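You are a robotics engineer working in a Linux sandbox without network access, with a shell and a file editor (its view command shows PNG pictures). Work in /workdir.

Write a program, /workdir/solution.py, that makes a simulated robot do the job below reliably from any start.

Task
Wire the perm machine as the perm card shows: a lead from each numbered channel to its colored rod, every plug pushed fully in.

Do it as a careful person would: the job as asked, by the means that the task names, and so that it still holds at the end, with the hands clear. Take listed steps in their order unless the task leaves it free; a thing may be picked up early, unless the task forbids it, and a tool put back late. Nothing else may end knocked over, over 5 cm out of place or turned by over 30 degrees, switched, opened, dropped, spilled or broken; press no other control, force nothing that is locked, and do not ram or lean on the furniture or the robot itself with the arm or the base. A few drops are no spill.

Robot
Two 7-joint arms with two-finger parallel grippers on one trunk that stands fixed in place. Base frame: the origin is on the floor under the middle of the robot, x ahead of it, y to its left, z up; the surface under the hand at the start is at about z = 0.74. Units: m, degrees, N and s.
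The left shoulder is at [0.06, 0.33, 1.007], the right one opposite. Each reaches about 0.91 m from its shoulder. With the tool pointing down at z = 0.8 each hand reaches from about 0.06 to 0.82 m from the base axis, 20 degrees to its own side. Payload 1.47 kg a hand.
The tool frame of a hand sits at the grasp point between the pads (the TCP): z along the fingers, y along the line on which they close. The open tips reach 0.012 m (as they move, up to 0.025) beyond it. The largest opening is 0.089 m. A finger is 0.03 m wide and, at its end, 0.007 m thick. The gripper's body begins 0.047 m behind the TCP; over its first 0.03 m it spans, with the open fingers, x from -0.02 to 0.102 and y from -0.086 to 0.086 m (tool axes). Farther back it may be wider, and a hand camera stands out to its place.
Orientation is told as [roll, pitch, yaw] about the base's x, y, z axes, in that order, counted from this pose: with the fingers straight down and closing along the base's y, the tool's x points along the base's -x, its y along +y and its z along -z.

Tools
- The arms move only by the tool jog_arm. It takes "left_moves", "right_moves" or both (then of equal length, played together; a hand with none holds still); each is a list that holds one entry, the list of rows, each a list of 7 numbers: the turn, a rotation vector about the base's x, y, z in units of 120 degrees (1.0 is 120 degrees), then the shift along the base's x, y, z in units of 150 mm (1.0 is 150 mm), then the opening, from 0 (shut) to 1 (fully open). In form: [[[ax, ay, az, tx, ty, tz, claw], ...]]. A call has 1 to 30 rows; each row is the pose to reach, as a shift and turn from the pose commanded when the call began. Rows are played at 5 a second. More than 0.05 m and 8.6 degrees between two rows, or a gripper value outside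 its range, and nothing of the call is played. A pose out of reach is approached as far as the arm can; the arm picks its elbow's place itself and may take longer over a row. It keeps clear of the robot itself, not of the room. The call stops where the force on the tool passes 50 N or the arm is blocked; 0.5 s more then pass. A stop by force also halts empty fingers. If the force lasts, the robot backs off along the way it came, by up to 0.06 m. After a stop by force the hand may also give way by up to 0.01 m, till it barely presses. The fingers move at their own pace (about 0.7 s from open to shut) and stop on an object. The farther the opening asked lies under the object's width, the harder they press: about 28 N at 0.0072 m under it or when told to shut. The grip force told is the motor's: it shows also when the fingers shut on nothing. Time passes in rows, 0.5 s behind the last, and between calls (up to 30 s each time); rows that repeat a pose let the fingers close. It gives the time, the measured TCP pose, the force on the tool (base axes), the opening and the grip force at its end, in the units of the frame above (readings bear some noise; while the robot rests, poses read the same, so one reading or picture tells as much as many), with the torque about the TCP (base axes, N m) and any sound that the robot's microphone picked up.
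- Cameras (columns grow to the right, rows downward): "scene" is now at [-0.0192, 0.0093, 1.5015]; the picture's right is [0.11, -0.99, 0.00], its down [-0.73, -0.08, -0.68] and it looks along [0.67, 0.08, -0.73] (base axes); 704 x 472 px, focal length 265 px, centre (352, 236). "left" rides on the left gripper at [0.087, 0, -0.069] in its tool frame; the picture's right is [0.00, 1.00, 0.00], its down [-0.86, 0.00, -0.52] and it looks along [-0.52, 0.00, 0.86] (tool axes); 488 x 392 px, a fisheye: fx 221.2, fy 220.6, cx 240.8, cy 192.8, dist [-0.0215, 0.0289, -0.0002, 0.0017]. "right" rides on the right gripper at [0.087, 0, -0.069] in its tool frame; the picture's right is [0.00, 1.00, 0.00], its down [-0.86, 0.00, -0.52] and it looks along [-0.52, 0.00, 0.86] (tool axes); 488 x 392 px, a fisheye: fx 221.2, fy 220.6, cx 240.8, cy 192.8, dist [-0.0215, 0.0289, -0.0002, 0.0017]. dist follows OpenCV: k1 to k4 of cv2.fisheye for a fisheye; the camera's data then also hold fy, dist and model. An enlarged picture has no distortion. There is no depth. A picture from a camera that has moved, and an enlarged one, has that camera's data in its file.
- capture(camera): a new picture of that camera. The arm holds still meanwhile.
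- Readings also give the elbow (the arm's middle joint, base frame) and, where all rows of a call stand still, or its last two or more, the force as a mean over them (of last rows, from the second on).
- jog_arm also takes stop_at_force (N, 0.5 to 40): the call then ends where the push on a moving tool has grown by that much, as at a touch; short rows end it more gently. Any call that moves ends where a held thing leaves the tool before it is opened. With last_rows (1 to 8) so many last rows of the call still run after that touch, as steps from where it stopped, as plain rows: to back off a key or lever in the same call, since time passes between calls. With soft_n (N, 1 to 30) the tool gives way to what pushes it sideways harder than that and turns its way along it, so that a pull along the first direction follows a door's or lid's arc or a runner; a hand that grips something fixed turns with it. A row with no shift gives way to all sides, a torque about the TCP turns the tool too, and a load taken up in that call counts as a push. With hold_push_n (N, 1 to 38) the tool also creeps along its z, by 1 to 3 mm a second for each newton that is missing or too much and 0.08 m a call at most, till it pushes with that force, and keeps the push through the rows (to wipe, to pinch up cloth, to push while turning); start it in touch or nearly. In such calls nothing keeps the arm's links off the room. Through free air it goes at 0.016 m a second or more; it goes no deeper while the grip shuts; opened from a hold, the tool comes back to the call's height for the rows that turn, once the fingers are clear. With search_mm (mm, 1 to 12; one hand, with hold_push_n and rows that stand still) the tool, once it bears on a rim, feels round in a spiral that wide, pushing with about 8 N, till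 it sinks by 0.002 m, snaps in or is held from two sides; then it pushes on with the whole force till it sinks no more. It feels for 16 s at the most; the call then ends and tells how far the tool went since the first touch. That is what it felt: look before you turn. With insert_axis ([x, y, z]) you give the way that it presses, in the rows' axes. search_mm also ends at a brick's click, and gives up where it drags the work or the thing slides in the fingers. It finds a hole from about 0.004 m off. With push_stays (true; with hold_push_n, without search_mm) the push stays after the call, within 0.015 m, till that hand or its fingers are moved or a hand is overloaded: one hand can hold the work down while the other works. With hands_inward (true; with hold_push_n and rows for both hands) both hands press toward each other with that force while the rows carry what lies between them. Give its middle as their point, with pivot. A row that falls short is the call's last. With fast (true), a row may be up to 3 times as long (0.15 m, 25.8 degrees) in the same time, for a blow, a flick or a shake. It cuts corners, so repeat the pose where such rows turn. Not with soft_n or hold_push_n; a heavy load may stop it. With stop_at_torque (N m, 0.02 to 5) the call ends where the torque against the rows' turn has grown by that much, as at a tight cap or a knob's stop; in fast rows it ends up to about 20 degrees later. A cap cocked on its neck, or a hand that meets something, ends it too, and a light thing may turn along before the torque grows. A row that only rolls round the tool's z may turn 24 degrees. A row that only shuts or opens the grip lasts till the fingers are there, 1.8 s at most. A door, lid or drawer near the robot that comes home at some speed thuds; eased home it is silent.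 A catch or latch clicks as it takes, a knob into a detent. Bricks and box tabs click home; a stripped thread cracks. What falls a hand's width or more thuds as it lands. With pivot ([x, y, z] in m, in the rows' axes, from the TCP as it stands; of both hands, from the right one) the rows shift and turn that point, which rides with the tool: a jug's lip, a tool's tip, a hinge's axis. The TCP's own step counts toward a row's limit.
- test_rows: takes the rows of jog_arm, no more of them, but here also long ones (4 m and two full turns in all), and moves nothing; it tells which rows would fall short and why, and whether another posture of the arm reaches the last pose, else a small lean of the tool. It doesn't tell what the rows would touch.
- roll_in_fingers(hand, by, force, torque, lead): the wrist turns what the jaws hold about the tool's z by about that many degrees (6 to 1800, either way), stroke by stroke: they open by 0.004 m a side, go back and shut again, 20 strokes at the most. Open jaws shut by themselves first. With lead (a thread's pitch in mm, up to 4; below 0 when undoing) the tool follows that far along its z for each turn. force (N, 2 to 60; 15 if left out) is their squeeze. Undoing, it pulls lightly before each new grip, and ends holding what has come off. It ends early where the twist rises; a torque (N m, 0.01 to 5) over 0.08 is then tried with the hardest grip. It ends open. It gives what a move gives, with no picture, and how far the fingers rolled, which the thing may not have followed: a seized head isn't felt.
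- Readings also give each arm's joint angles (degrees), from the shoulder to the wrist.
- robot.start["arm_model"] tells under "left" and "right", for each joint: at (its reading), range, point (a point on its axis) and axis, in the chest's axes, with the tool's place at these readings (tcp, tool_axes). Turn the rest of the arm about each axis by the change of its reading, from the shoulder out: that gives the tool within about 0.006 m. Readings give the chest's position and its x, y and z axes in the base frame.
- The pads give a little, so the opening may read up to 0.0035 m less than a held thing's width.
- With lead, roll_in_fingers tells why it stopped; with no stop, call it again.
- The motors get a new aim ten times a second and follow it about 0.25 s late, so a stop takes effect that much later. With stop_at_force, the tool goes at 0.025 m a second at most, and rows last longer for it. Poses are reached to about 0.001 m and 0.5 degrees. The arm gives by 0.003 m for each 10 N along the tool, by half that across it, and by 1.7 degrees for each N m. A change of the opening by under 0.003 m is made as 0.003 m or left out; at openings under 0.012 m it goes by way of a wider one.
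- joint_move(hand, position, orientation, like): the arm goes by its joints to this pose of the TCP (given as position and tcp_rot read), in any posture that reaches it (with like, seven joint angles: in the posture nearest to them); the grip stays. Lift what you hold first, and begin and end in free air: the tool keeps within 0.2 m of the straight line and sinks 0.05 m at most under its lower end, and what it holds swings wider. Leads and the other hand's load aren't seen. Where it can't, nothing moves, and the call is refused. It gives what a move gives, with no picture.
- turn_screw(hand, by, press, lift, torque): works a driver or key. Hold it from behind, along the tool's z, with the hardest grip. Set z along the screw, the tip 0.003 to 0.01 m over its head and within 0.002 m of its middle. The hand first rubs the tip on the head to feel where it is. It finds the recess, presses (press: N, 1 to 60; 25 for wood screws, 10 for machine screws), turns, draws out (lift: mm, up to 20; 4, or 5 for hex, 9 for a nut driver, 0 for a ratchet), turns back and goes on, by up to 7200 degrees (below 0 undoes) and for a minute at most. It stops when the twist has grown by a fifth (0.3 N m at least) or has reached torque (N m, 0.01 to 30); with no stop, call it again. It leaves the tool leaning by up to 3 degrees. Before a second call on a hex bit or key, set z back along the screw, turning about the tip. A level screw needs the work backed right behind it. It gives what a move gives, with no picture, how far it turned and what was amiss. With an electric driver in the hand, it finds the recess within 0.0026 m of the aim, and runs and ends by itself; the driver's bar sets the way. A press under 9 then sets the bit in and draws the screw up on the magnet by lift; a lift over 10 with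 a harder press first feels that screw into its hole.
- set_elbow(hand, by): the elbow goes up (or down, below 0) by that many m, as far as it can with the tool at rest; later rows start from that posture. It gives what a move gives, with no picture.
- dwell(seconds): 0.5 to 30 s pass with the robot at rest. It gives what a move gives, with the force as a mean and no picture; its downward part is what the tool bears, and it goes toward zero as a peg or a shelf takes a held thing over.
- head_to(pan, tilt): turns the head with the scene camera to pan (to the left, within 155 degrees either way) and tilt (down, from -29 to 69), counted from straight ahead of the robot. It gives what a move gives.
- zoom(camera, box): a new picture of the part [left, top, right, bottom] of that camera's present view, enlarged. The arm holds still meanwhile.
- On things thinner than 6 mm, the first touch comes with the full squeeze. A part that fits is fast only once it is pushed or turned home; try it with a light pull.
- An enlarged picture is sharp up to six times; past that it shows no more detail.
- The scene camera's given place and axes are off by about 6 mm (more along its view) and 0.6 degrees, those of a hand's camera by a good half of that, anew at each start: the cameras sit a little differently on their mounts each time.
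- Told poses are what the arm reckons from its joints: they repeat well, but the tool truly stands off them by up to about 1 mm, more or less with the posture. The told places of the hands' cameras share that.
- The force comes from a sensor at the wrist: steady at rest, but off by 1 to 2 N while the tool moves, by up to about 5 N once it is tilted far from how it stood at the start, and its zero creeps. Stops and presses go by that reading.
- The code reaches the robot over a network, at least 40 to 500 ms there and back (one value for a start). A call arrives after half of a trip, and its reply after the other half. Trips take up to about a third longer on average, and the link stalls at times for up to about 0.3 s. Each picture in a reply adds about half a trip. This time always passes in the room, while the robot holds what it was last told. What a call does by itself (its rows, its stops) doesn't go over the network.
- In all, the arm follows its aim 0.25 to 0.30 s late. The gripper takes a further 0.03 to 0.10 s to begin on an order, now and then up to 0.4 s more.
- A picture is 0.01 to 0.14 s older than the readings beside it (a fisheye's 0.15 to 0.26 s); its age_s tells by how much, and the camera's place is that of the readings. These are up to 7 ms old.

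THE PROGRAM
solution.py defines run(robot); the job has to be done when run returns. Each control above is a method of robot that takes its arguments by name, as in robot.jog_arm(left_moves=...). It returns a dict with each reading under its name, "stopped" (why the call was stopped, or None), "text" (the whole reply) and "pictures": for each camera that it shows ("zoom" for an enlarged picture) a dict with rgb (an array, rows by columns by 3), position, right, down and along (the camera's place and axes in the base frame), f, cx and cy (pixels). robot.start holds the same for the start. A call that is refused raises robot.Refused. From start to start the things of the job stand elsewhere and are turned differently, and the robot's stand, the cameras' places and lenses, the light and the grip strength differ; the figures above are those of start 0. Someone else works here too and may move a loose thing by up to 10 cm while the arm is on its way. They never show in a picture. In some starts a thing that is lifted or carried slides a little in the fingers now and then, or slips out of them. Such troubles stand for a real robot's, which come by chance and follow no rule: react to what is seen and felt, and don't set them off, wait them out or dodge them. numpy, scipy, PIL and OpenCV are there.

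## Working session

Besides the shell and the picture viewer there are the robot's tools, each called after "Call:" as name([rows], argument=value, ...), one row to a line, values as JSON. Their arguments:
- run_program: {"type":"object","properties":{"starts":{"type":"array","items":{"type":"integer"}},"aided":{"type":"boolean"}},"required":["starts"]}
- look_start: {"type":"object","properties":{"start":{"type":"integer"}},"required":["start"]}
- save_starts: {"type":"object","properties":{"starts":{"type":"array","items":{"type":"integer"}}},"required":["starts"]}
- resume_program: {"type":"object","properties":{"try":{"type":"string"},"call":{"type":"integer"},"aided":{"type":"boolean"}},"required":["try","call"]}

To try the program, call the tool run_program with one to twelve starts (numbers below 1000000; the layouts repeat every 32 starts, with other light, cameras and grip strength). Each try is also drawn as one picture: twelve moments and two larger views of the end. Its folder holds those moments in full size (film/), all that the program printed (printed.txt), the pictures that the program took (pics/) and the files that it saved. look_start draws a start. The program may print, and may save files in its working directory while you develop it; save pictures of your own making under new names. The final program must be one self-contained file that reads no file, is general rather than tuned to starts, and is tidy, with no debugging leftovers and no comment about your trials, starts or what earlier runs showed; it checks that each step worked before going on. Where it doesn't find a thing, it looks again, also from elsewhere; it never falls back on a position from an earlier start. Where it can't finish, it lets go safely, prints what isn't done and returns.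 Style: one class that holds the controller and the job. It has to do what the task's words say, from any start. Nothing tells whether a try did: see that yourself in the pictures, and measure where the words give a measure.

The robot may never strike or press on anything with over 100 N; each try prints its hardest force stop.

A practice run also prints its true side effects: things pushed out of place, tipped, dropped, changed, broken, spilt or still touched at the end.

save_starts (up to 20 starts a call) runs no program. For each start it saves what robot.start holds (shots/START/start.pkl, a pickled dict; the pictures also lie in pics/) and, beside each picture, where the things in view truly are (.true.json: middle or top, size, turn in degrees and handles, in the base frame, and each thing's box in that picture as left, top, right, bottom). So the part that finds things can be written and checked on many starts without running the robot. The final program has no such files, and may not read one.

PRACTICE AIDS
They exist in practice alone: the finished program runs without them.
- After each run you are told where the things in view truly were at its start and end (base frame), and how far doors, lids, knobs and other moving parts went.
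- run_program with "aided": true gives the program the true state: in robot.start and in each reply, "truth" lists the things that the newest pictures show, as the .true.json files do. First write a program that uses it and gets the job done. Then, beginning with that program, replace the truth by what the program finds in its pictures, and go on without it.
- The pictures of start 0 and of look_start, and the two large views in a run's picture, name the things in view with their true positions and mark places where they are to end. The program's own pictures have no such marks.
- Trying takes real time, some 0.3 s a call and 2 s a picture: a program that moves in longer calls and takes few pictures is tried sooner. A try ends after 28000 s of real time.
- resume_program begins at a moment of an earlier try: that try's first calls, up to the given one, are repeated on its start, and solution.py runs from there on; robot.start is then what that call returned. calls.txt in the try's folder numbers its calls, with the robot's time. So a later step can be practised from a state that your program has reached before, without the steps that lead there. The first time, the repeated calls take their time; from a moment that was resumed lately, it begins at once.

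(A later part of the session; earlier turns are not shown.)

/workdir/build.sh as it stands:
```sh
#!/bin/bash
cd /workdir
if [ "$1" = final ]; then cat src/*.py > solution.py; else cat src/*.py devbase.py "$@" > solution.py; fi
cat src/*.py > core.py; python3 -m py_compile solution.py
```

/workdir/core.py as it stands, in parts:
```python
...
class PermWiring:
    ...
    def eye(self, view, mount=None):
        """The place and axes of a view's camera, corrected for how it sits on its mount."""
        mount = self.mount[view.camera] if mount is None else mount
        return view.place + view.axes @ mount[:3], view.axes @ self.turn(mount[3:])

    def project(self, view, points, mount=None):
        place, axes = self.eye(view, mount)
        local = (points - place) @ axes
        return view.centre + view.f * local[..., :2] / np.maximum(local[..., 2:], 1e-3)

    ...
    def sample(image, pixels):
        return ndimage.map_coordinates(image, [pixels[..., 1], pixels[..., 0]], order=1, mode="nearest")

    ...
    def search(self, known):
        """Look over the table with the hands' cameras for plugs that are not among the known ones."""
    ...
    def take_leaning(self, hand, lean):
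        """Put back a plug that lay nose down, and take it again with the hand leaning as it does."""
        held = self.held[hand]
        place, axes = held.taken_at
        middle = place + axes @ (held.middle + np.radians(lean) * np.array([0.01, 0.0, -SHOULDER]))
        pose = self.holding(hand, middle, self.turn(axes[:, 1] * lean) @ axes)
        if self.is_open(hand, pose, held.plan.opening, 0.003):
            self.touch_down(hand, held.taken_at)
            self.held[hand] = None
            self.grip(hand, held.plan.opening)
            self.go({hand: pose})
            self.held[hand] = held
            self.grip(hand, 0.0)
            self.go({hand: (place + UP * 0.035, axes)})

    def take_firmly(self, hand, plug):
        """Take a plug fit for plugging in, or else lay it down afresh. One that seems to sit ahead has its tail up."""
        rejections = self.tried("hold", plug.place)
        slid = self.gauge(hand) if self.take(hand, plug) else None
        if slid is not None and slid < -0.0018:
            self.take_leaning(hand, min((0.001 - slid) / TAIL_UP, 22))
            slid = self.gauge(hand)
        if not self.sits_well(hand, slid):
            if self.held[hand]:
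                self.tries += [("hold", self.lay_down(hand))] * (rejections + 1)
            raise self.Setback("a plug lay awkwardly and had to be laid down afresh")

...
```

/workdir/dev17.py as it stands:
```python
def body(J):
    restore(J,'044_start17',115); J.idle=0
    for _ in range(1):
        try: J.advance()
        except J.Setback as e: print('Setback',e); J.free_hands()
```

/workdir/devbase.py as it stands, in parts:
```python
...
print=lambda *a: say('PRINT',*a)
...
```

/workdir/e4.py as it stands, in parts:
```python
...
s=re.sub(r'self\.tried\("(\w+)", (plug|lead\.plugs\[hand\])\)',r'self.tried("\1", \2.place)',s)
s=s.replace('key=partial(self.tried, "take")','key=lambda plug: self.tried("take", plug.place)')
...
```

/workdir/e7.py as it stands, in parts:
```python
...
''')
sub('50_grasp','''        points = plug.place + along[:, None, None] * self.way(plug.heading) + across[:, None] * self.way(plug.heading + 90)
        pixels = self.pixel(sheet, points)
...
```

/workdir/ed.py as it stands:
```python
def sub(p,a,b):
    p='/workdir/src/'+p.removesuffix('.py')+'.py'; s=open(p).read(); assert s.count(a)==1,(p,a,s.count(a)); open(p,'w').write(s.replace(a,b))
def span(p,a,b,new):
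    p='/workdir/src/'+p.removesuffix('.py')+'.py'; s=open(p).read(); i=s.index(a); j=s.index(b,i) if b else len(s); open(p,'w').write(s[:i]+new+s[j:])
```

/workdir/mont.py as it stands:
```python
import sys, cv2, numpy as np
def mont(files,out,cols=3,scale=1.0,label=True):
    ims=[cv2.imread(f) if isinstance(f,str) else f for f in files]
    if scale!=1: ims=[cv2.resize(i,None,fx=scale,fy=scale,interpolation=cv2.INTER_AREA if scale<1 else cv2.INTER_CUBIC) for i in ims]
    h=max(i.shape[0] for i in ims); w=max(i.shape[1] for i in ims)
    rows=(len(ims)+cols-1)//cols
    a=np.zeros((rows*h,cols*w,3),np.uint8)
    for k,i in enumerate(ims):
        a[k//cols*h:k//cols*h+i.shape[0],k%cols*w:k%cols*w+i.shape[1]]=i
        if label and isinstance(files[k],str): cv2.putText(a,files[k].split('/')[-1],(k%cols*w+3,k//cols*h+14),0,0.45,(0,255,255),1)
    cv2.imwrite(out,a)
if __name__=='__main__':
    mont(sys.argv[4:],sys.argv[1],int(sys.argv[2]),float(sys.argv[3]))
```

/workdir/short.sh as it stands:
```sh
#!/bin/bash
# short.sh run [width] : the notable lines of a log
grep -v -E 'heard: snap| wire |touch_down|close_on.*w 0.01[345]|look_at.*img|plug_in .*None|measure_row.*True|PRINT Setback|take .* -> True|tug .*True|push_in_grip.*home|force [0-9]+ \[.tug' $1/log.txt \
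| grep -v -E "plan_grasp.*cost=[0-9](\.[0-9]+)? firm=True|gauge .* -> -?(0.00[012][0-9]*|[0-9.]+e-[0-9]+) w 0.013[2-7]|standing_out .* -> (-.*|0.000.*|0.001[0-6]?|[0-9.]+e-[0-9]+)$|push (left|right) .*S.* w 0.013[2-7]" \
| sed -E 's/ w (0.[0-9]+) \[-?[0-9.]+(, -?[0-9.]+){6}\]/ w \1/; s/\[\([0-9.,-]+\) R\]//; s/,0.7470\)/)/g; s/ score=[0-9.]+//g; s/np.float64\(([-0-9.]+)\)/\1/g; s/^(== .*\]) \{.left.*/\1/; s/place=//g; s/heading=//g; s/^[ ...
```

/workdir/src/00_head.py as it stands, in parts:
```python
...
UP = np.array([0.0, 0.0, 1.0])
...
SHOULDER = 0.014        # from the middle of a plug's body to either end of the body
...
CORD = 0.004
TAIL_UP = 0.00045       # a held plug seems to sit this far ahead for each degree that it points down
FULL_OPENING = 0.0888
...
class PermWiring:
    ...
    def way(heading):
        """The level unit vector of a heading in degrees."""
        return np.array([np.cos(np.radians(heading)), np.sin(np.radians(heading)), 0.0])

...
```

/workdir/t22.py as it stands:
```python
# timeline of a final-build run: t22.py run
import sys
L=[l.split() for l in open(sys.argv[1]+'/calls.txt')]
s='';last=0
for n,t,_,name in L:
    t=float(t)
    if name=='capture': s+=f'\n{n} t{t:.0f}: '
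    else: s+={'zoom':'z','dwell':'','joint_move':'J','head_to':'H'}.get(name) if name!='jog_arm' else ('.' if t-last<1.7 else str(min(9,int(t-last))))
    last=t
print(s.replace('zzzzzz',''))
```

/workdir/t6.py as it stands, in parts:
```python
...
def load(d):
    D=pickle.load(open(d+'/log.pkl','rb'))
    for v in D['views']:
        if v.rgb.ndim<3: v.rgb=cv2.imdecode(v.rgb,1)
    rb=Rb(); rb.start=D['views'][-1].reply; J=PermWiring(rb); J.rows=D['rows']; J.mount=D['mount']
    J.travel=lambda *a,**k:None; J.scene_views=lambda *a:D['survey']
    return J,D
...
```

View /workdir/pics/b.png

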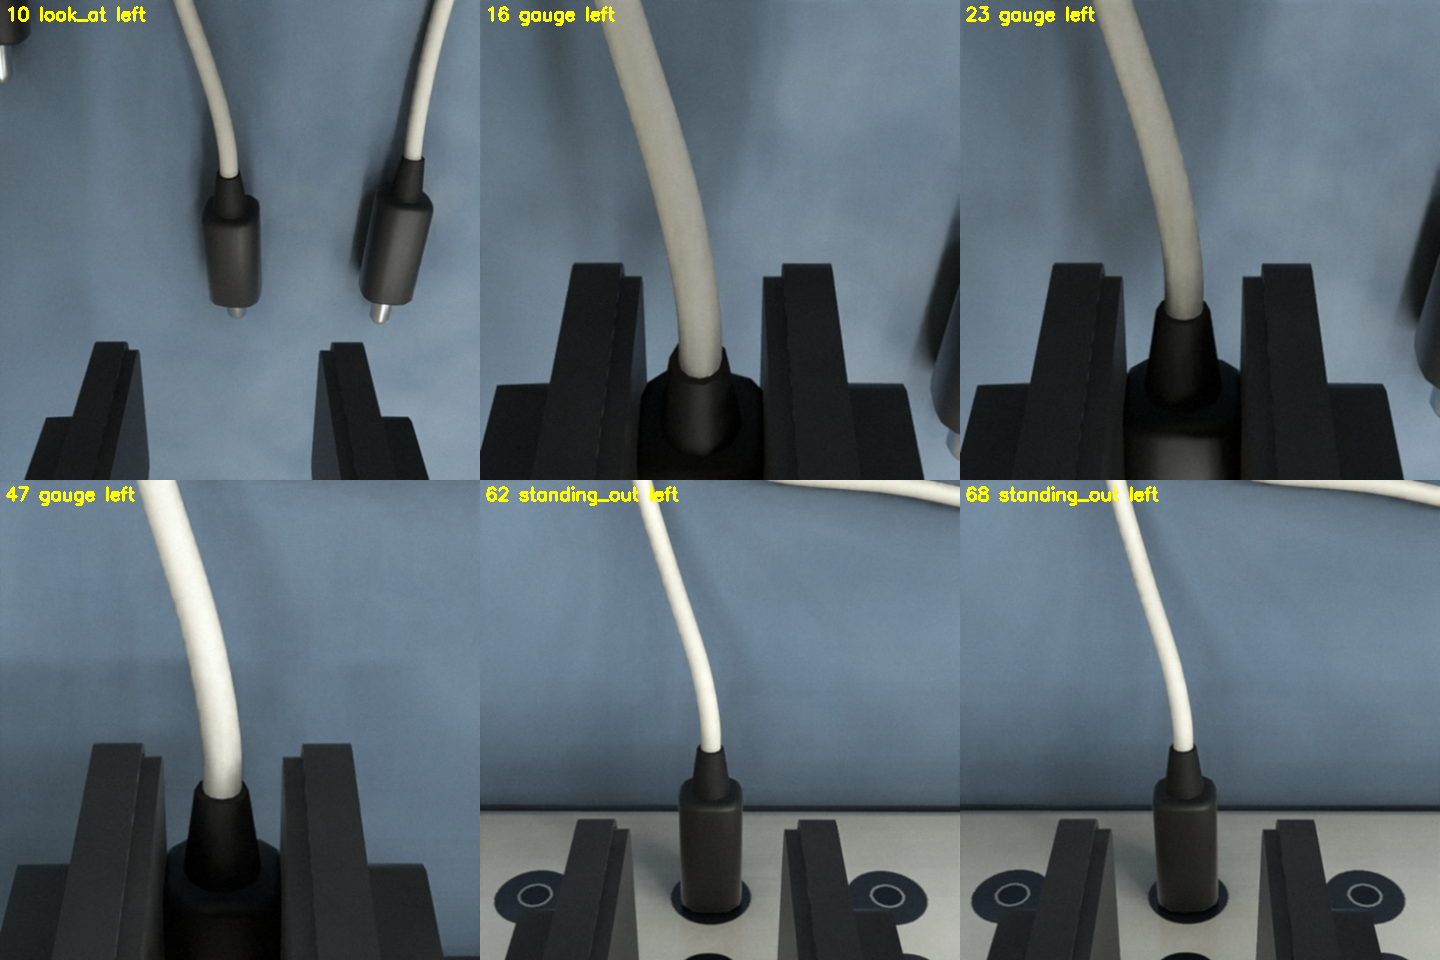

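```bash
cd /workdir && cat > t23.py <<'E'
# fit pitch of a plug in hover views: t23.py run n...
import sys,re
from t6 import *
J,D=load(sys.argv[1])
log=open(sys.argv[1]+'/log.txt').read()
for m in re.finditer(r'\d+-(\d+) t\S+ look_at \[(\w+) .*-> \[img \{place=\(([^)]*)\) score=\S+ heading=(\S+)\}',log):
    n=int(m[1]); v=[v for v in D['views'] if v.n==n and v.caller=='look_at'][0]
    p=np.array(eval(m[3])); a=J.way(float(m[4])); s=np.arange(-0.04,0.035,0.0001)
    rgb=np.float32(v.rgb)
    def prof(off): return J.sample(rgb[...,0],J.project(v,p+s[:,None]*a+np.cross(UP,a)*off)-0.5),J.sample(rgb[...,2]-rgb[...,0],J.project(v,p+s[:,None]*a+np.cross(UP,a)*off)-0.5)
    r,_=prof(0); d=ndimage.gaussian_filter1d(r,3,order=1)
    j=s[np.argmin(np.where(s<-0.01,d,0))]
    b=(prof(0.004)[1]+prof(-0.004)[1])/2; d=ndimage.gaussian_filter1d(b,3,order=1)
    f=s[np.argmax(np.where(s>0.008,d,0))]
    g=re.search(r'gauge \[\w+\] -> (\S+)',log[m.end():m.end()+900].split('look_at')[0])
    e=J.eye(v)[0]-p
    print(n,m[2],'junction %.1f front %.1f len %.1f'%(j*1e3,f*1e3,(f-j)*1e3),'ratio %.2f'%(-(e@a)/e[2]),'gauge',g and g[1])
E
python t23.py runs/045_start17; python t23.py runs/044_start17; python t23.py runs/042_start33 | head -20
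```

```text
10 left junction -19.8 front 17.1 len 36.9 ratio 0.56 gauge -0.0072
26 right junction -23.9 front 16.5 len 40.4 ratio 0.55 gauge 0.0012
54 left junction -23.5 front 17.3 len 40.8 ratio 0.56 gauge None
73 left junction -23.4 front 17.3 len 40.7 ratio 0.56 gauge None
94 left junction -21.4 front 16.5 len 37.9 ratio 0.57 gauge None
118 left junction -20.0 front 17.0 len 37.0 ratio 0.57 gauge -0.0062
143 left junction -19.9 front 17.1 len 37.0 ratio 0.57 gauge -0.0062
168 left junction -19.5 front 16.0 len 35.5 ratio 0.57 gauge -0.007
193 left junction -20.7 front 15.6 len 36.3 ratio 0.56 gauge -0.0054
218 left junction -20.7 front 16.7 len 37.4 ratio 0.56 gauge -0.0048
243 right junction -23.7 front 16.6 len 40.3 ratio 0.58 gauge 0.0008
252 left junction -22.4 front 16.8 len 39.2 ratio 0.57 gauge -0.0012
322 right junction -23.7 front 16.6 len 40.3 ratio 0.60 gauge 0.0018
331 left junction -23.6 front 17.3 len 40.9 ratio 0.57 gauge 0.0012
401 right junction -23.9 front 16.8 len 40.7 ratio 0.58 gauge 0.0028
424 left junction -23.5 front 17.4 len 40.9 ratio 0.57 gauge None
441 right junction -23.8 front 17.1 len 40.9 ratio 0.59 gauge 0.0012
466 right junction -23.7 front 17.3 len 41.0 ratio 0.60 gauge 0.0014
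475 left junction -23.5 front 17.3 len 40.8 ratio 0.58 gauge 0.0004
544 left junction -23.3 front 17.4 len 40.7 ratio 0.56 gauge 0.0006
553 right junction -23.9 front 16.4 len 40.3 ratio 0.60 gauge 0.0016
622 right junction -23.8 front 16.4 len 40.2 ratio 0.59 gauge 0.0014
631 left junction -23.4 front 17.4 len 40.8 ratio 0.57 gauge 0.0014
701 right junction -23.7 front 16.8 len 40.5 ratio 0.59 gauge 0.0016
710 left junction -23.5 front 17.4 len 40.9 ratio 0.57 gauge 0.001
778 right junction -23.6 front 17.0 len 40.6 ratio 0.58 gauge 0.0012
787 left junction -23.5 front 17.4 len 40.9 ratio 0.58 gauge 0.0016
54 right junction -23.9 front 16.7 len 40.6 ratio 0.58 gauge 0.0012
63 left junction -23.4 front 17.4 len 40.8 ratio 0.58 gauge 0.0008
133 right junction -24.0 front 16.4 len 40.4 ratio 0.58 gauge 0.0016
142 left junction -23.5 front 17.2 len 40.7 ratio 0.57 gauge 0.0008
213 right junction -23.9 front 16.8 len 40.7 ratio 0.58 gauge 0.0016
222 left junction -23.3 front 17.2 len 40.5 ratio 0.57 gauge 0.0008
291 left junction -19.4 front 17.2 len 36.6 ratio 0.56 gauge -0.0056
315 left junction -21.9 front 17.2 len 39.1 ratio 0.56 gauge -0.0054
339 left junction -26.3 front 26.8 len 53.1 ratio -0.58 gauge None
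370 left junction -19.6 front 17.1 len 36.7 ratio 0.56 gauge None
393 right junction -24.0 front 16.9 len 40.9 ratio 0.58 gauge 0.0016
402 left junction -22.4 front 17.3 len 39.7 ratio 0.59 gauge -0.0018
472 right junction -23.9 front 16.7 len 40.6 ratio 0.57 gauge 0.0014
481 left junction -23.4 front 17.2 len 40.6 ratio 0.56 gauge 0.0004
551 right junction -23.8 front 16.8 len 40.6 ratio 0.57 gauge 0.0004
560 left junction -23.3 front 17.4 len 40.7 ratio 0.58 gauge 0.0006
630 right junction -23.9 front 16.7 len 40.6 ratio 0.57 gauge 0.002
639 left junction -23.4 front 17.4 len 40.8 ratio 0.58 gauge 0.001
```

```bash
cd /workdir && python - <<'E'
from ed import *
sub('00_head','TAIL_UP = 0.00045       #','TAIL_UP = 0.00063       #')
sub('50_grasp','np.array([0.01, 0.0, -SHOULDER])','np.array([0.005, 0.0, -SHOULDER])')
sub('50_grasp','self.take_leaning(hand, min((0.001 - slid) / TAIL_UP, 22))','self.take_leaning(hand, (0.001 - slid) / TAIL_UP)')
E
./build.sh dev17.py
```

```text
(no output)
```

Call:
resume_program(try="044_start17", call=115, aided=false)

```text
start 17: the program ran to its end; ended at 315 s after 81 calls; force stops 0; side effects: none; picture: runs/046_start17/film.png
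truly, at the start (base frame, m): perm lead middle [0.257, 0.223, 0.742]; perm lead plug middle [0.249, 0.534, 0.747], turned 23.0 degrees; perm lead plug middle [0.265, -0.087, 0.747], turned 21.0 degrees; perm lead middle [0.306, 0.14, 0.742]; perm lead plug middle [0.287, 0.45, 0.747], turned 164.0 degrees; perm lead plug middle [0.326, -0.17, 0.747], turned 22.0 degrees; perm lead middle [0.465, 0.028, 0.742]; perm lead plug middle [0.509, 0.334, 0.747], turned 153.0 degrees; perm lead plug middle [0.416, -0.278, 0.747], turned 8.0 degrees; perm lead middle [0.396, 0.242, 0.742]; perm lead plug middle [0.398, 0.552, 0.747], turned 160.0 degrees; perm lead plug middle [0.394, -0.069, 0.747], turned 94.0 degrees; perm lead middle [0.543, 0.213, 0.742]; perm lead plug middle [0.572, 0.523, 0.747], turned 88.0 degrees; perm lead plug middle [0.513, -0.096, 0.747], turned 155.0 degrees; perm lead middle [0.477, 0.185, 0.744]
truly, at the end (base frame, m): perm lead middle [0.256, 0.223, 0.742]; perm lead plug middle [0.249, 0.534, 0.747], turned 30.0 degrees; perm lead plug middle [0.265, -0.087, 0.747], turned 15.0 degrees; perm lead middle [0.305, 0.14, 0.742]; perm lead plug middle [0.287, 0.45, 0.747], turned 170.0 degrees; perm lead plug middle [0.326, -0.17, 0.747], turned 17.0 degrees; perm lead middle [0.449, 0.065, 0.743]; perm lead plug middle [0.448, 0.375, 0.747], turned 14.0 degrees; perm lead plug middle [0.421, -0.244, 0.747], turned 4.0 degrees; perm lead middle [0.396, 0.242, 0.742]; perm lead plug middle [0.398, 0.552, 0.747], turned 166.0 degrees; perm lead plug middle [0.394, -0.069, 0.747], turned 67.0 degrees; perm lead middle [0.397, 0.085, 0.754]; perm lead plug middle [0.546, 0.225, 0.78], turned 55.0 degrees; perm lead plug middle [0.546,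 -0.055, 0.78], turned 82.0 degrees; perm lead middle [0.469, 0.186, 0.744]
```

```bash
cd /workdir && grep -E "gauge|leaning|push |standing" runs/046_start17/log.txt | cut -c1-150; ./build.sh
```

```text
14-16 t217.0 gauge [left] -> -0.0062 w 0.0137
16-21 t226.9 take_leaning [left 11.43] -> None
21-23 t228.0 gauge [left] -> -0.0002 w 0.0137
30-32 t244.7 gauge [right] -> 0.0012 w 0.014
42-44 t275.7 gauge [right] -> 0.0012 w 0.014
45-47 t279.5 gauge [left] -> -0.0002 w 0.0137
   push left -1.6/-0 0.0/2 1.5/5 2.8/8 3.7/12 4.7/13 8.2/14S 8.5/18 off [0.1 0. ] w 0.0131 [5.2, 18.0, 7.4, 124.7, -3.7, 37.2, -164.8]
58-61 t293.8 standing_out [left 5] -> 0.0002
62-64 t298.4 gauge [right] -> 0.001 w 0.014
   push right -3.0/0 -0.2/0 1.8/0 2.6/3 3.5/6 4.7/10 5.6/14 6.1/17 6.5/22 11.0/19S 11.2/25 off [-0.8 -0.1] w 0.014 [3.7, 31.0, 29.1, 108.3, -20.6, 45.
78-81 t315.2 standing_out [right 3] -> -0.001
```

Call:
run_program(starts=[49,53,48,51,47,65,43,46], aided=false)

```text
start 49: the program ran to its end; ended at 3811 s after 2096 calls; force stops 0; side effects: none; picture: runs/047_start49/film.png
truly, at the start (base frame, m): perm lead middle [0.257, 0.223, 0.742]; perm lead plug middle [0.249, 0.534, 0.747], turned 23.0 degrees; perm lead plug middle [0.265, -0.087, 0.747], turned 21.0 degrees; perm lead middle [0.306, 0.14, 0.742]; perm lead plug middle [0.287, 0.45, 0.747], turned 164.0 degrees; perm lead plug middle [0.326, -0.17, 0.747], turned 22.0 degrees; perm lead middle [0.465, 0.028, 0.742]; perm lead plug middle [0.509, 0.334, 0.747], turned 153.0 degrees; perm lead plug middle [0.416, -0.278, 0.747], turned 8.0 degrees; perm lead middle [0.396, 0.242, 0.742]; perm lead plug middle [0.398, 0.552, 0.747], turned 160.0 degrees; perm lead plug middle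 [0.394, -0.069, 0.747], turned 94.0 degrees; perm lead middle [0.543, 0.213, 0.742]; perm lead plug middle [0.572, 0.523, 0.747], turned 88.0 degrees; perm lead plug middle [0.513, -0.096, 0.747], turned 155.0 degrees; perm lead middle [0.477, 0.185, 0.744]
truly, at the end (base frame, m): perm lead middle [0.434, 0.048, 0.757]; perm lead plug middle [0.546, 0.265, 0.78], turned 44.0 degrees; perm lead plug middle [0.546, -0.175, 0.78], turned 112.0 degrees; perm lead middle [0.42, 0.031, 0.757]; perm lead plug middle [0.546, 0.185, 0.78], turned 52.0 degrees; perm lead plug middle [0.546, -0.135, 0.78], turned -163.0 degrees; perm lead middle [0.437, 0.104, 0.756]; perm lead plug middle [0.546, 0.305, 0.78], turned 3.0 degrees; perm lead plug middle [0.545, 0.025, 0.779], turned 155.0 degrees; perm lead middle [0.439, 0.118, 0.755]; perm lead plug middle [0.546, 0.345, 0.78], turned -89.0 degrees; perm lead plug middle [0.546, -0.095, 0.78], turned -93.0 degrees; perm lead middle [0.438, 0.183, 0.76]; perm lead plug middle [0.546, 0.425, 0.78], turned -90.0 degrees; perm lead plug middle [0.546, -0.015, 0.78], turned -90.0 degrees; perm lead middle [0.435, 0.182, 0.759]

start 53: the program ran to its end; ended at 1044 s after 675 calls; force stops 0; side effects: none; picture: runs/047_start53/film.png
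truly, at the start (base frame, m): perm lead middle [0.48, -0.147, 0.744]; perm lead plug middle [0.437, 0.157, 0.747], turned -66.0 degrees; perm lead plug middle [0.53, -0.452, 0.747], turned 168.0 degrees; perm lead middle [0.436, 0.114, 0.742]; perm lead plug middle [0.452, 0.424, 0.747], turned 158.0 degrees; perm lead plug middle [0.422, -0.196, 0.747], turned 21.0 degrees; perm lead middle [0.446, -0.026, 0.744]; perm lead plug middle [0.419, 0.279, 0.747], turned 161.0 degrees; perm lead plug middle [0.486, -0.332, 0.747], turned 32.0 degrees; perm lead middle [0.497, 0.011, 0.742]; perm lead plug middle [0.456, 0.319, 0.747], turned 169.0 degrees; perm lead plug middle [0.539, -0.297, 0.747], turned 108.0 degrees; perm lead middle [0.655, -0.105, 0.742]; perm lead plug middle [0.68, 0.203, 0.747], turned 20.0 degrees; perm lead plug middle [0.636, -0.413, 0.747], turned 160.0 degrees; perm lead middle [0.617, 0.093, 0.744]
truly, at the end (base frame, m): perm lead middle [0.573, 0.044, 0.757]; perm lead plug middle [0.696, 0.235, 0.78], turned 53.0 degrees; perm lead plug middle [0.696, -0.085, 0.78], turned 104.0 degrees; perm lead middle [0.577, 0.056, 0.76]; perm lead plug middle [0.696, 0.275, 0.78], turned -43.0 degrees; perm lead plug middle [0.696, -0.165, 0.78], turned 115.0 degrees; perm lead middle [0.58, -0.094, 0.762]; perm lead plug middle [0.696, 0.115, 0.78], turned -77.0 degrees; perm lead plug middle [0.696, -0.325, 0.78], turned -94.0 degrees; perm lead middle [0.554, -0.125, 0.754]; perm lead plug middle [0.696, 0.035, 0.78], turned 53.0 degrees; perm lead plug middle [0.696, -0.285, 0.78], turned -131.0 degrees; perm lead middle [0.565, -0.013, 0.754]; perm lead plug middle [0.696, 0.155, 0.78], turned 61.0 degrees; perm lead plug middle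 [0.696, -0.125, 0.78], turned 87.0 degrees; perm lead middle [0.571, -0.014, 0.754]

start 48: the program ran to its end; ended at 1002 s after 651 calls; force stops 0; side effects: none; picture: runs/047_start48/film.png
truly, at the start (base frame, m): perm lead middle [0.387, 0.047, 0.742]; perm lead plug middle [0.388, 0.357, 0.747], turned 22.0 degrees; perm lead plug middle [0.386, -0.264, 0.747], turned 19.0 degrees; perm lead middle [0.433, 0.168, 0.742]; perm lead plug middle [0.453, 0.478, 0.747], turned 157.0 degrees; perm lead plug middle [0.414, -0.142, 0.747], turned 15.0 degrees; perm lead middle [0.499, 0.006, 0.742]; perm lead plug middle [0.493, 0.317, 0.747], turned 167.0 degrees; perm lead plug middle [0.497, -0.304, 0.747], turned 18.0 degrees; perm lead middle [0.561, 0.083, 0.743]; perm lead plug middle [0.568, 0.392, 0.747], turned 147.0 degrees; perm lead plug middle [0.559, -0.227, 0.747], turned 170.0 degrees; perm lead middle [0.58, -0.036, 0.744]; perm lead plug middle [0.587, 0.269, 0.747], turned 174.0 degrees; perm lead plug middle [0.568, -0.343, 0.747], turned 16.0 degrees; perm lead middle [0.546, 0.088, 0.743]
truly, at the end (base frame, m): perm lead middle [0.579, 0.107, 0.76]; perm lead plug middle [0.696, 0.325, 0.78], turned -2.0 degrees; perm lead plug middle [0.696, -0.115, 0.78], turned 128.0 degrees; perm lead middle [0.58, -0.054, 0.759]; perm lead plug middle [0.696, 0.165, 0.78], turned 52.0 degrees; perm lead plug middle [0.696, -0.275, 0.78], turned 132.0 degrees; perm lead middle [0.558, 0.122, 0.755]; perm lead plug middle [0.696, 0.285, 0.78], turned 46.0 degrees; perm lead plug middle [0.696, -0.035, 0.78], turned 122.0 degrees; perm lead middle [0.562, -0.04, 0.755]; perm lead plug middle [0.696, 0.085, 0.78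], turned 25.0 degrees; perm lead plug middle [0.696, -0.235, 0.78], turned 140.0 degrees; perm lead middle [0.585, 0.01, 0.756]; perm lead plug middle [0.696, 0.245, 0.78], turned 89.0 degrees; perm lead plug middle [0.696, -0.195, 0.78], turned 98.0 degrees; perm lead middle [0.552, 0.013, 0.754]

start 51: the program ran to its end; ended at 1023 s after 685 calls; force stops 0; side effects: none; picture: runs/047_start51/film.png
truly, at the start (base frame, m): perm lead middle [0.295, 0.076, 0.742]; perm lead plug middle [0.302, 0.386, 0.747], turned 21.0 degrees; perm lead plug middle [0.287, -0.235, 0.747], turned 18.0 degrees; perm lead middle [0.398, 0.121, 0.742]; perm lead plug middle [0.398, 0.432, 0.747], turned 160.0 degrees; perm lead plug middle [0.398, -0.19, 0.747], turned 18.0 degrees; perm lead middle [0.366, 0.052, 0.742]; perm lead plug middle [0.361, 0.363, 0.747], turned 163.0 degrees; perm lead plug middle [0.372, -0.258, 0.747], turned 20.0 degrees; perm lead middle [0.544, -0.071, 0.742]; perm lead plug middle [0.578, 0.238, 0.747], turned 154.0 degrees; perm lead plug middle [0.51, -0.38, 0.747], turned 92.0 degrees; perm lead middle [0.424, 0.02, 0.742]; perm lead plug middle [0.405, 0.33, 0.747], turned 49.0 degrees; perm lead plug middle [0.443, -0.29, 0.747], turned 164.0 degrees; perm lead middle [0.505, 0.043, 0.742]
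truly, at the end (base frame, m): perm lead middle [0.478, 0.107, 0.761]; perm lead plug middle [0.596, 0.325, 0.78], turned 68.0 degrees; perm lead plug middle [0.596, -0.115, 0.78], turned 90.0 degrees; perm lead middle [0.455, -0.072, 0.754]; perm lead plug middle [0.596, 0.085, 0.78], turned 61.0 degrees; perm lead plug middle [0.596, -0.235, 0.78], turned 121.0 degrees; perm lead middle [0.479, -0.053, 0.761]; perm lead plug middle [0.596, 0.165, 0.78], turned 73.0 degrees; perm lead plug middle [0.596, -0.275, 0.78], turned -178.0 degrees; perm lead middle [0.46, 0.057, 0.754]; perm lead plug middle [0.596, 0.205, 0.78], turned 63.0 degrees; perm lead plug middle [0.596, -0.075, 0.78], turned 113.0 degrees; perm lead middle [0.452, 0.127, 0.754]; perm lead plug middle [0.596, 0.285, 0.78], turned 41.0 degrees; perm lead plug middle [0.596, -0.035, 0.78], turned 113.0 degrees; perm lead middle [0.48, 0.03, 0.756]

start 47: the program ran to its end; ended at 1202 s after 655 calls; force stops 0; side effects: none; picture: runs/047_start47/film.png
truly, at the start (base frame, m): perm lead middle [0.368, 0.086, 0.742]; perm lead plug middle [0.39, 0.396, 0.747], turned 18.0 degrees; perm lead plug middle [0.347, -0.224, 0.747], turned 15.0 degrees; perm lead middle [0.444, 0.182, 0.742]; perm lead plug middle [0.456, 0.492, 0.747], turned 158.0 degrees; perm lead plug middle [0.433, -0.129, 0.747], turned 17.0 degrees; perm lead middle [0.473, -0.019, 0.742]; perm lead plug middle [0.453, 0.291, 0.747], turned 166.0 degrees; perm lead plug middle [0.495, -0.329, 0.747], turned 23.0 degrees; perm lead middle [0.498, 0.138, 0.742]; perm lead plug middle [0.501, 0.448, 0.747], turned 160.0 degrees; perm lead plug middle [0.495, -0.173, 0.747], turned 94.0 degrees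; perm lead middle [0.615, 0.14, 0.743]; perm lead plug middle [0.632, 0.443, 0.747], turned -7.0 degrees; perm lead plug middle [0.628, -0.168, 0.747], turned 156.0 degrees; perm lead middle [0.622, 0.176, 0.743]
truly, at the end (base frame, m): perm lead middle [0.529, 0.156, 0.76]; perm lead plug middle [0.646, 0.375, 0.78], turned 71.0 degrees; perm lead plug middle [0.646, -0.065, 0.78], turned 112.0 degrees; perm lead middle [0.53, -0.004, 0.759]; perm lead plug middle [0.646, 0.215, 0.779], turned 24.0 degrees; perm lead plug middle [0.646, -0.225, 0.78], turned -147.0 degrees; perm lead middle [0.505, 0.174, 0.755]; perm lead plug middle [0.646, 0.335, 0.78], turned 74.0 degrees; perm lead plug middle [0.646, 0.015, 0.78], turned 158.0 degrees; perm lead middle [0.505, -0.027, 0.755]; perm lead plug middle [0.646, 0.135, 0.78], turned 58.0 degrees; perm lead plug middle [0.646, -0.185, 0.78], turned 159.0 degrees; perm lead middle [0.501, 0.098, 0.754]; perm lead plug middle [0.646, 0.255, 0.78], turned 66.0 degrees; perm lead plug middle [0.646, -0.025, 0.78], turned -149.0 degrees; perm lead middle [0.501, 0.038, 0.751]

start 65: the program ran to its end; ended at 1533 s after 917 calls; force stops 0; side effects: none; picture: runs/047_start65/film.png
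truly, at the start (base frame, m): perm lead middle [0.333, 0.107, 0.742]; perm lead plug middle [0.354, 0.411, 0.747], turned 149.0 degrees; perm lead plug middle [0.315, -0.199, 0.747], turned 9.0 degrees; perm lead middle [0.355, 0.198, 0.743]; perm lead plug middle [0.393, 0.505, 0.747], turned 155.0 degrees; perm lead plug middle [0.308, -0.107, 0.747], turned 10.0 degrees; perm lead middle [0.415, 0.08, 0.742]; perm lead plug middle [0.426, 0.391, 0.747], turned 160.0 degrees; perm lead plug middle [0.406, -0.23, 0.747], turned 17.0 degrees; perm lead middle [0.559, 0.207, 0.742]; perm lead plug middle [0.55, 0.517, 0.747], turned 162.0 degrees; perm lead plug middle [0.582, -0.103, 0.747], turned 168.0 degrees; perm lead middle [0.459, 0.085, 0.743]; perm lead plug middle [0.478, 0.393, 0.747], turned -101.0 degrees; perm lead plug middle [0.46, -0.225, 0.747], turned 160.0 degrees; perm lead middle [0.483, 0.179, 0.743]
truly, at the end (base frame, m): perm lead middle [0.479, 0.213, 0.759]; perm lead plug middle [0.596, 0.425, 0.78], turned 27.0 degrees; perm lead plug middle [0.596, -0.015, 0.78], turned 87.0 degrees; perm lead middle [0.48, 0.046, 0.759]; perm lead plug middle [0.596, 0.265, 0.78], turned 63.0 degrees; perm lead plug middle [0.596, -0.175, 0.78], turned 91.0 degrees; perm lead middle [0.455, 0.226, 0.754]; perm lead plug middle [0.596, 0.385, 0.78], turned 64.0 degrees; perm lead plug middle [0.596, 0.065, 0.78], turned 116.0 degrees; perm lead middle [0.451, 0.083, 0.751]; perm lead plug middle [0.596, 0.225, 0.78], turned 20.0 degrees; perm lead plug middle [0.596, -0.055, 0.78], turned 108.0 degrees; perm lead middle [0.465, 0.022, 0.755]; perm lead plug middle [0.596, 0.185, 0.78], turned 66.0 degrees; perm lead plug middle [0.596, -0.135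, 0.78], turned 111.0 degrees; perm lead middle [0.486, 0.123, 0.757]

start 43: the program ran to its end; ended at 1532 s after 904 calls; force stops 0; side effects: none; picture: runs/047_start43/film.png
truly, at the start (base frame, m): perm lead middle [0.392, -0.136, 0.744]; perm lead plug middle [0.344, 0.165, 0.747], turned 28.0 degrees; perm lead plug middle [0.44, -0.435, 0.747], turned 154.0 degrees; perm lead middle [0.346, 0.053, 0.742]; perm lead plug middle [0.317, 0.363, 0.747], turned 166.0 degrees; perm lead plug middle [0.377, -0.256, 0.747], turned 24.0 degrees; perm lead middle [0.404, -0.031, 0.743]; perm lead plug middle [0.418, 0.278, 0.747], turned 163.0 degrees; perm lead plug middle [0.397, -0.34, 0.747], turned 22.0 degrees; perm lead middle [0.553, 0.071, 0.742]; perm lead plug middle [0.524, 0.381, 0.747], turned 164.0 degrees; perm lead plug middle [0.586, -0.238, 0.747], turned 103.0 degrees; perm lead middle [0.518, -0.132, 0.743]; perm lead plug middle [0.48, 0.175, 0.747], turned 165.0 degrees; perm lead plug middle [0.556, -0.435, 0.747], turned 12.0 degrees; perm lead middle [0.553, 0.009, 0.744]
truly, at the end (base frame, m): perm lead middle [0.479, 0.031, 0.76]; perm lead plug middle [0.596, 0.235, 0.78], turned -54.0 degrees; perm lead plug middle [0.596, -0.085, 0.78], turned 90.0 degrees; perm lead middle [0.479, 0.053, 0.763]; perm lead plug middle [0.596, 0.275, 0.78], turned -81.0 degrees; perm lead plug middle [0.596, -0.165, 0.78], turned 132.0 degrees; perm lead middle [0.484, -0.087, 0.759]; perm lead plug middle [0.596, 0.115, 0.78], turned 90.0 degrees; perm lead plug middle [0.596, -0.325, 0.78], turned 90.0 degrees; perm lead middle [0.493, -0.074, 0.762]; perm lead plug middle [0.596, 0.035, 0.78], turned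 67.0 degrees; perm lead plug middle [0.596, -0.285, 0.78], turned 107.0 degrees; perm lead middle [0.452, -0.054, 0.755]; perm lead plug middle [0.596, 0.075, 0.78], turned 48.0 degrees; perm lead plug middle [0.596, -0.205, 0.78], turned 135.0 degrees; perm lead middle [0.486, -0.022, 0.753]

start 46: the program ran to its end; ended at 1169 s after 677 calls; force stops 0; side effects: none; picture: runs/047_start46/film.png
truly, at the start (base frame, m): perm lead middle [0.249, 0.17, 0.742]; perm lead plug middle [0.259, 0.481, 0.747], turned 20.0 degrees; perm lead plug middle [0.238, -0.14, 0.747], turned 17.0 degrees; perm lead middle [0.303, 0.105, 0.742]; perm lead plug middle [0.33, 0.415, 0.747], turned 156.0 degrees; perm lead plug middle [0.276, -0.204, 0.747], turned 13.0 degrees; perm lead middle [0.346, 0.028, 0.742]; perm lead plug middle [0.363, 0.338, 0.747], turned 158.0 degrees; perm lead plug middle [0.33, -0.282, 0.747], turned 16.0 degrees; perm lead middle [0.384, 0.129, 0.743]; perm lead plug middle [0.387, 0.438, 0.747], turned 162.0 degrees; perm lead plug middle [0.31, -0.165, 0.747], turned -141.0 degrees; perm lead middle [0.411, 0.029, 0.742]; perm lead plug middle [0.414, 0.339, 0.747], turned 22.0 degrees; perm lead plug middle [0.409, -0.279, 0.747], turned 171.0 degrees; perm lead middle [0.469, 0.216, 0.743]
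truly, at the end (base frame, m): perm lead middle [0.428, 0.156, 0.762]; perm lead plug middle [0.546, 0.375, 0.78], turned 75.0 degrees; perm lead plug middle [0.545, -0.065, 0.779], turned 176.0 degrees; perm lead middle [0.43, -0.003, 0.761]; perm lead plug middle [0.546, 0.215, 0.78], turned -85.0 degrees; perm lead plug middle [0.546, -0.225, 0.78], turned 94.0 degrees; perm lead middle [0.405, 0.175, 0.755]; perm lead plug middle [0.546, 0.335, 0.78], turned 65.0 degrees; perm lead plug middle [0.546, 0.015, 0.78], turned 137.0 degrees; perm lead middle [0.416, 0.009, 0.755]; perm lead plug middle [0.546, 0.135, 0.78], turned 28.0 degrees; perm lead plug middle [0.546, -0.185, 0.78], turned -130.0 degrees; perm lead middle [0.431, 0.073, 0.754]; perm lead plug middle [0.546, 0.295, 0.78], turned -77.0 degrees; perm lead plug middle [0.546, -0.145, 0.78], turned -115.0 degrees; perm lead middle [0.396, 0.042, 0.754]
```

```bash
cd /workdir && cp -r src src_ctx7a; for r in runs/047_*; do echo $r $(grep -c '^== ' $r/log.txt) surveys, $(grep -c take_leaning $r/log.txt) leaning, $(grep -E "PRINT (All|Not)" $r/log.txt); grep "PRINT Setback" $r/log.txt | sort | uniq -c; done; grep -h -A1 take_leaning runs/047_*/log.txt | grep -v '^--' | sed -E 's/^[0-9]+-([0-9]+) t[0-9.]+/\1/' | paste - - | cut -c1-110
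```

```text
runs/047_start43 17 surveys, 0 leaning, PRINT All leads are wired as the card shows.
      2 PRINT Setback: a plug lay awkwardly and had to be laid down afresh
runs/047_start46 8 surveys, 0 leaning, PRINT All leads are wired as the card shows.
runs/047_start47 8 surveys, 0 leaning, PRINT All leads are wired as the card shows.
runs/047_start48 8 surveys, 0 leaning, PRINT All leads are wired as the card shows.
      1 PRINT Setback: a plug lay awkwardly and had to be laid down afresh
runs/047_start49 62 surveys, 0 leaning, PRINT All leads are wired as the card shows.
      1 PRINT Setback: a plug lay awkwardly and had to be laid down afresh
      8 PRINT Setback: a plug was not where the head had seen it
      7 PRINT Setback: the fingers did not close on a plug
      9 PRINT Setback: the left hand did not get where it was sent
     21 PRINT Setback: the right hand did not get where it was sent
runs/047_start51 9 surveys, 0 leaning, PRINT All leads are wired as the card shows.
      1 PRINT Setback: a plug lay awkwardly and had to be laid down afresh
runs/047_start53 9 surveys, 0 leaning, PRINT All leads are wired as the card shows.
runs/047_start65 16 surveys, 1 leaning, PRINT All leads are wired as the card shows.
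      1 PRINT Setback: a plug lay awkwardly and had to be laid down afresh
      7 PRINT Setback: the left hand did not get where it was sent
402 take_leaning [left 5.397] -> None	404 gauge [left] -> -0.0028 w 0.0137
```

```bash
cd /workdir && ./short.sh runs/047_start49 120 | grep -E "^==|relocate|drag|slide_out|finish|search|tug|plug_in|set_down" | grep -v "^   force" | sed -E 's/ -> None//; s/0\.([0-9]{3})[0-9]/.\1/g; s/ \.576 / /; s/SETBACK/SB/' | awk '/^==/{printf "\n%s",$0;next}{printf " | %s",$0}' | sed -E 's/== //; s/ survey//; s/\[[0-9, ]+\]//' | cut -c1-140
```

```text
51 t56.4 14 0.578  | 61 slide_out [{(.508,.333) 78.98}]
70 t97.9 14 0.578  | 82 relocate [{(.507,.333) 81.63}]
91 t142.8 14 0.578 
105 t168.8 14 0.578 
119 t193.8 14 0.578  | 122 slide_out [{(.571,.522) 81.5}] SB a plug was not where the head had seen it
133 t220.1 14 0.578  | 144 set_down [right] | 144 drag [{(.512,-.097) -94.25}] SB the right hand did not get where it was sent | 181 search 
181 t316.9 13 0.578  | 193 relocate [{(.456,-.124) -89.31}] | 228 search  -> [{(.264,-.088) -87.57} {(.325,-.171) -85.58} {(.393,-.070) -88.
228 t411.9 13 0.578  | 330 search  -> [{(.264,-.088) -87.52} {(.325,-.171) -85.48} {(.442,.360) 65.19} {(.352,-.125) -104.7} {(
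330 t582.1 11 0.578  | 340 set_down [right] | 340 drag [{(.417,-.082) -73.17}] SB the right hand did not get where it was sent | 377 search 
377 t675.5 11 0.578  | 383 drag [{(.418,-.081) -70.49}] SB the fingers did not close on a plug | 420 search  -> [{(.264,-.088) -87.57} {(.32
420 t759.1 11 0.578  | 426 drag [{(.418,-.081) -70.69}] SB the fingers did not close on a plug | 463 search  -> [{(.264,-.088) -87.53} {(.32
463 t834.9 11 0.578  | 474 set_down [right] | 474 drag [{(.417,-.081) -70.5}] SB the right hand did not get where it was sent | 511 search  
511 t928.3 11 0.578  | 522 set_down [right] | 522 drag [{(.398,-.108) -97.09}] SB the right hand did not get where it was sent | 559 search 
559 t1020.0 11 0.578  | 570 set_down [right] | 570 drag [{(.398,-.105) -90.84}] SB the right hand did not get where it was sent | 607 search
607 t1109.1 11 0.578  | 712 search  -> [{(.264,-.088) -87.54} {(.324,-.171) -84.4} {(.248,.533) 89.53} {(.286,.449) 90.9} {(0.39
712 t1279.5 9 0.578  | 726 drag [{(.397,.552) 85.32}] | 761 search  -> [{(.264,-.088) -87.51} {(.286,.449) 90.92} {(.248,.533) 89.56} {(.324
761 t1382.2 9 0.578  | 774 set_down [right] | 774 drag [{(.378,.013) 91.79}] SB the right hand did not get where it was sent | 814 search  -
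814 t1489.9 9 0.578  | 821 drag [{(.406,-.057) 134.4}] SB the fingers did not close on a plug | 858 search  -> [{(.264,-.088) -87.52} {(.414
858 t1573.5 9 0.578  | 869 set_down [right] | 869 drag [{(.414,-.062) -50.11}] SB the right hand did not get where it was sent | 906 search 
906 t1665.6 9 0.578  | 917 set_down [right] | 917 drag [{(.395,-.101) -86.73}] SB the right hand did not get where it was sent
928 t1704.1 10 0.578  | 931 relocate [{(.569,.486) 63.88}] SB a plug was not where the head had seen it
940 t1723.0 10 0.578  | 946 relocate [{(.389,-.052) -73.74}] SB the fingers did not close on a plug
957 t1753.8 10 0.578  | 963 relocate [{(.382,-.054) -86.82}] SB the fingers did not close on a plug
974 t1786.7 10 0.578  | 988 drag [{(.359,.549) 103.6}]
997 t1850.4 10 0.578  | 1008 set_down [right] | 1008 drag [{(.400,-.103) -81.09}] SB the right hand did not get where it was sent
1019 t1893.7 10 0.578  | 1022 relocate [{(.569,.486) 63.78}] SB a plug was not where the head had seen it
1031 t1912.5 10 0.578  | 1042 set_down [right] | 1042 drag [{(.402,-.109) -83.75}] SB the right hand did not get where it was sent
1053 t1956.9 10 0.578  | 1056 relocate [{(.568,.485) 64.43}] SB a plug was not where the head had seen it
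1065 t1976.3 10 0.578  | 1076 set_down [right] | 1076 drag [{(.404,-.110) -83.97}] SB the right hand did not get where it was sent
1087 t2019.6 10 0.578  | 1090 relocate [{(.568,.485) 64.68}] SB a plug was not where the head had seen it
1099 t2038.6 10 0.578  | 1110 set_down [right] | 1110 drag [{(.405,-.111) -84.72}] SB the right hand did not get where it was sent
1121 t2081.1 10 0.578  | 1131 set_down [left] | 1131 relocate [{(.568,.485) 65.07}] SB the left hand did not get where it was sent
1142 t2117.9 10 0.578  | 1153 set_down [right] | 1153 drag [{(.406,-.111) -85.27}] SB the right hand did not get where it was sent
1164 t2159.7 10 0.578  | 1174 set_down [left] | 1174 relocate [{(.568,.485) 64.21}] SB the left hand did not get where it was sent
1185 t2195.7 10 0.578  | 1196 set_down [right] | 1196 drag [{(.407,-.111) -85.3}] SB the right hand did not get where it was sent
1207 t2237.6 10 0.578  | 1217 set_down [left] | 1217 relocate [{(.566,.485) 67.17}] SB the left hand did not get where it was sent
1228 t2275.0 10 0.578 
1306 t2395.6 8 0.578  | 1318 relocate [{(.500,.379) 87.47}]
1327 t2437.7 8 0.578  | 1338 set_down [right] | 1338 drag [{(.407,-.106) -86.15}] SB the right hand did not get where it was sent
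1349 t2479.4 8 0.578  | 1359 set_down [left] | 1359 relocate [{(.568,.485) 64.84}] SB the left hand did not get where it was sent
1370 t2515.5 8 0.578  | 1381 set_down [right] | 1381 drag [{(.409,-.112) -85.05}] SB the right hand did not get where it was sent
1392 t2556.7 8 0.578  | 1402 set_down [left] | 1402 relocate [{(.568,.485) 64.45}] SB the left hand did not get where it was sent
1413 t2593.5 8 0.578  | 1424 set_down [right] | 1424 drag [{(.411,-.111) -85.57}] SB the right hand did not get where it was sent
1435 t2634.1 8 0.578  | 1445 set_down [left] | 1445 relocate [{(.568,.485) 63.98}] SB the left hand did not get where it was sent
1456 t2672.8 8 0.578  | 1467 set_down [right] | 1467 drag [{(.413,-.111) -85.44}] SB the right hand did not get where it was sent
1478 t2715.0 8 0.578  | 1490 relocate [{(.447,.364) 105.7}]
1499 t2758.6 8 0.578 
1579 t2878.5 6 0.578  | 1585 relocate [{(.414,-.107) -84.42}] SB the fingers did not close on a plug
1596 t2911.3 6 0.578 
1673 t3031.6 4 0.578  | 1685 set_down [right] | 1685 relocate [{(.417,-.085) -68.83}] SB the right hand did not get where it was sent
1696 t3075.4 4 0.578 
1773 t3195.1 2 0.578  | 1783 set_down [left] | 1783 relocate [{(.568,.485) 64.56}] SB the left hand did not get where it was sent
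1794 t3232.6 2 0.578  | 1805 set_down [right] | 1805 drag [{(.374,-.103) -97.29}] SB the right hand did not get where it was sent
1816 t3272.2 2 0.578  | 1826 set_down [left] | 1826 relocate [{(.568,.485) 63.85}] SB the left hand did not get where it was sent
1837 t3307.6 2 0.578  | 1848 set_down [right] | 1848 drag [{(.376,-.105) -93.89}] SB the right hand did not get where it was sent
1859 t3347.3 2 0.578  | 1869 set_down [left] | 1869 relocate [{(.568,.485) 63.54}] SB the left hand did not get where it was sent
1880 t3382.8 2 0.578  | 1895 drag [{(.385,-.106) -91.03}]
1904 t3467.6 2 0.578  | 1907 relocate [{(.363,.058) 105.1}] SB a plug was not where the head had seen it
1918 t3489.3 2 0.578  | 1934 drag [{(.401,-.285) 62.01}]
1943 t3574.6 2 0.578 
1960 t3606.6 2 0.578 
1983 t3660.2 2 0.578 
```

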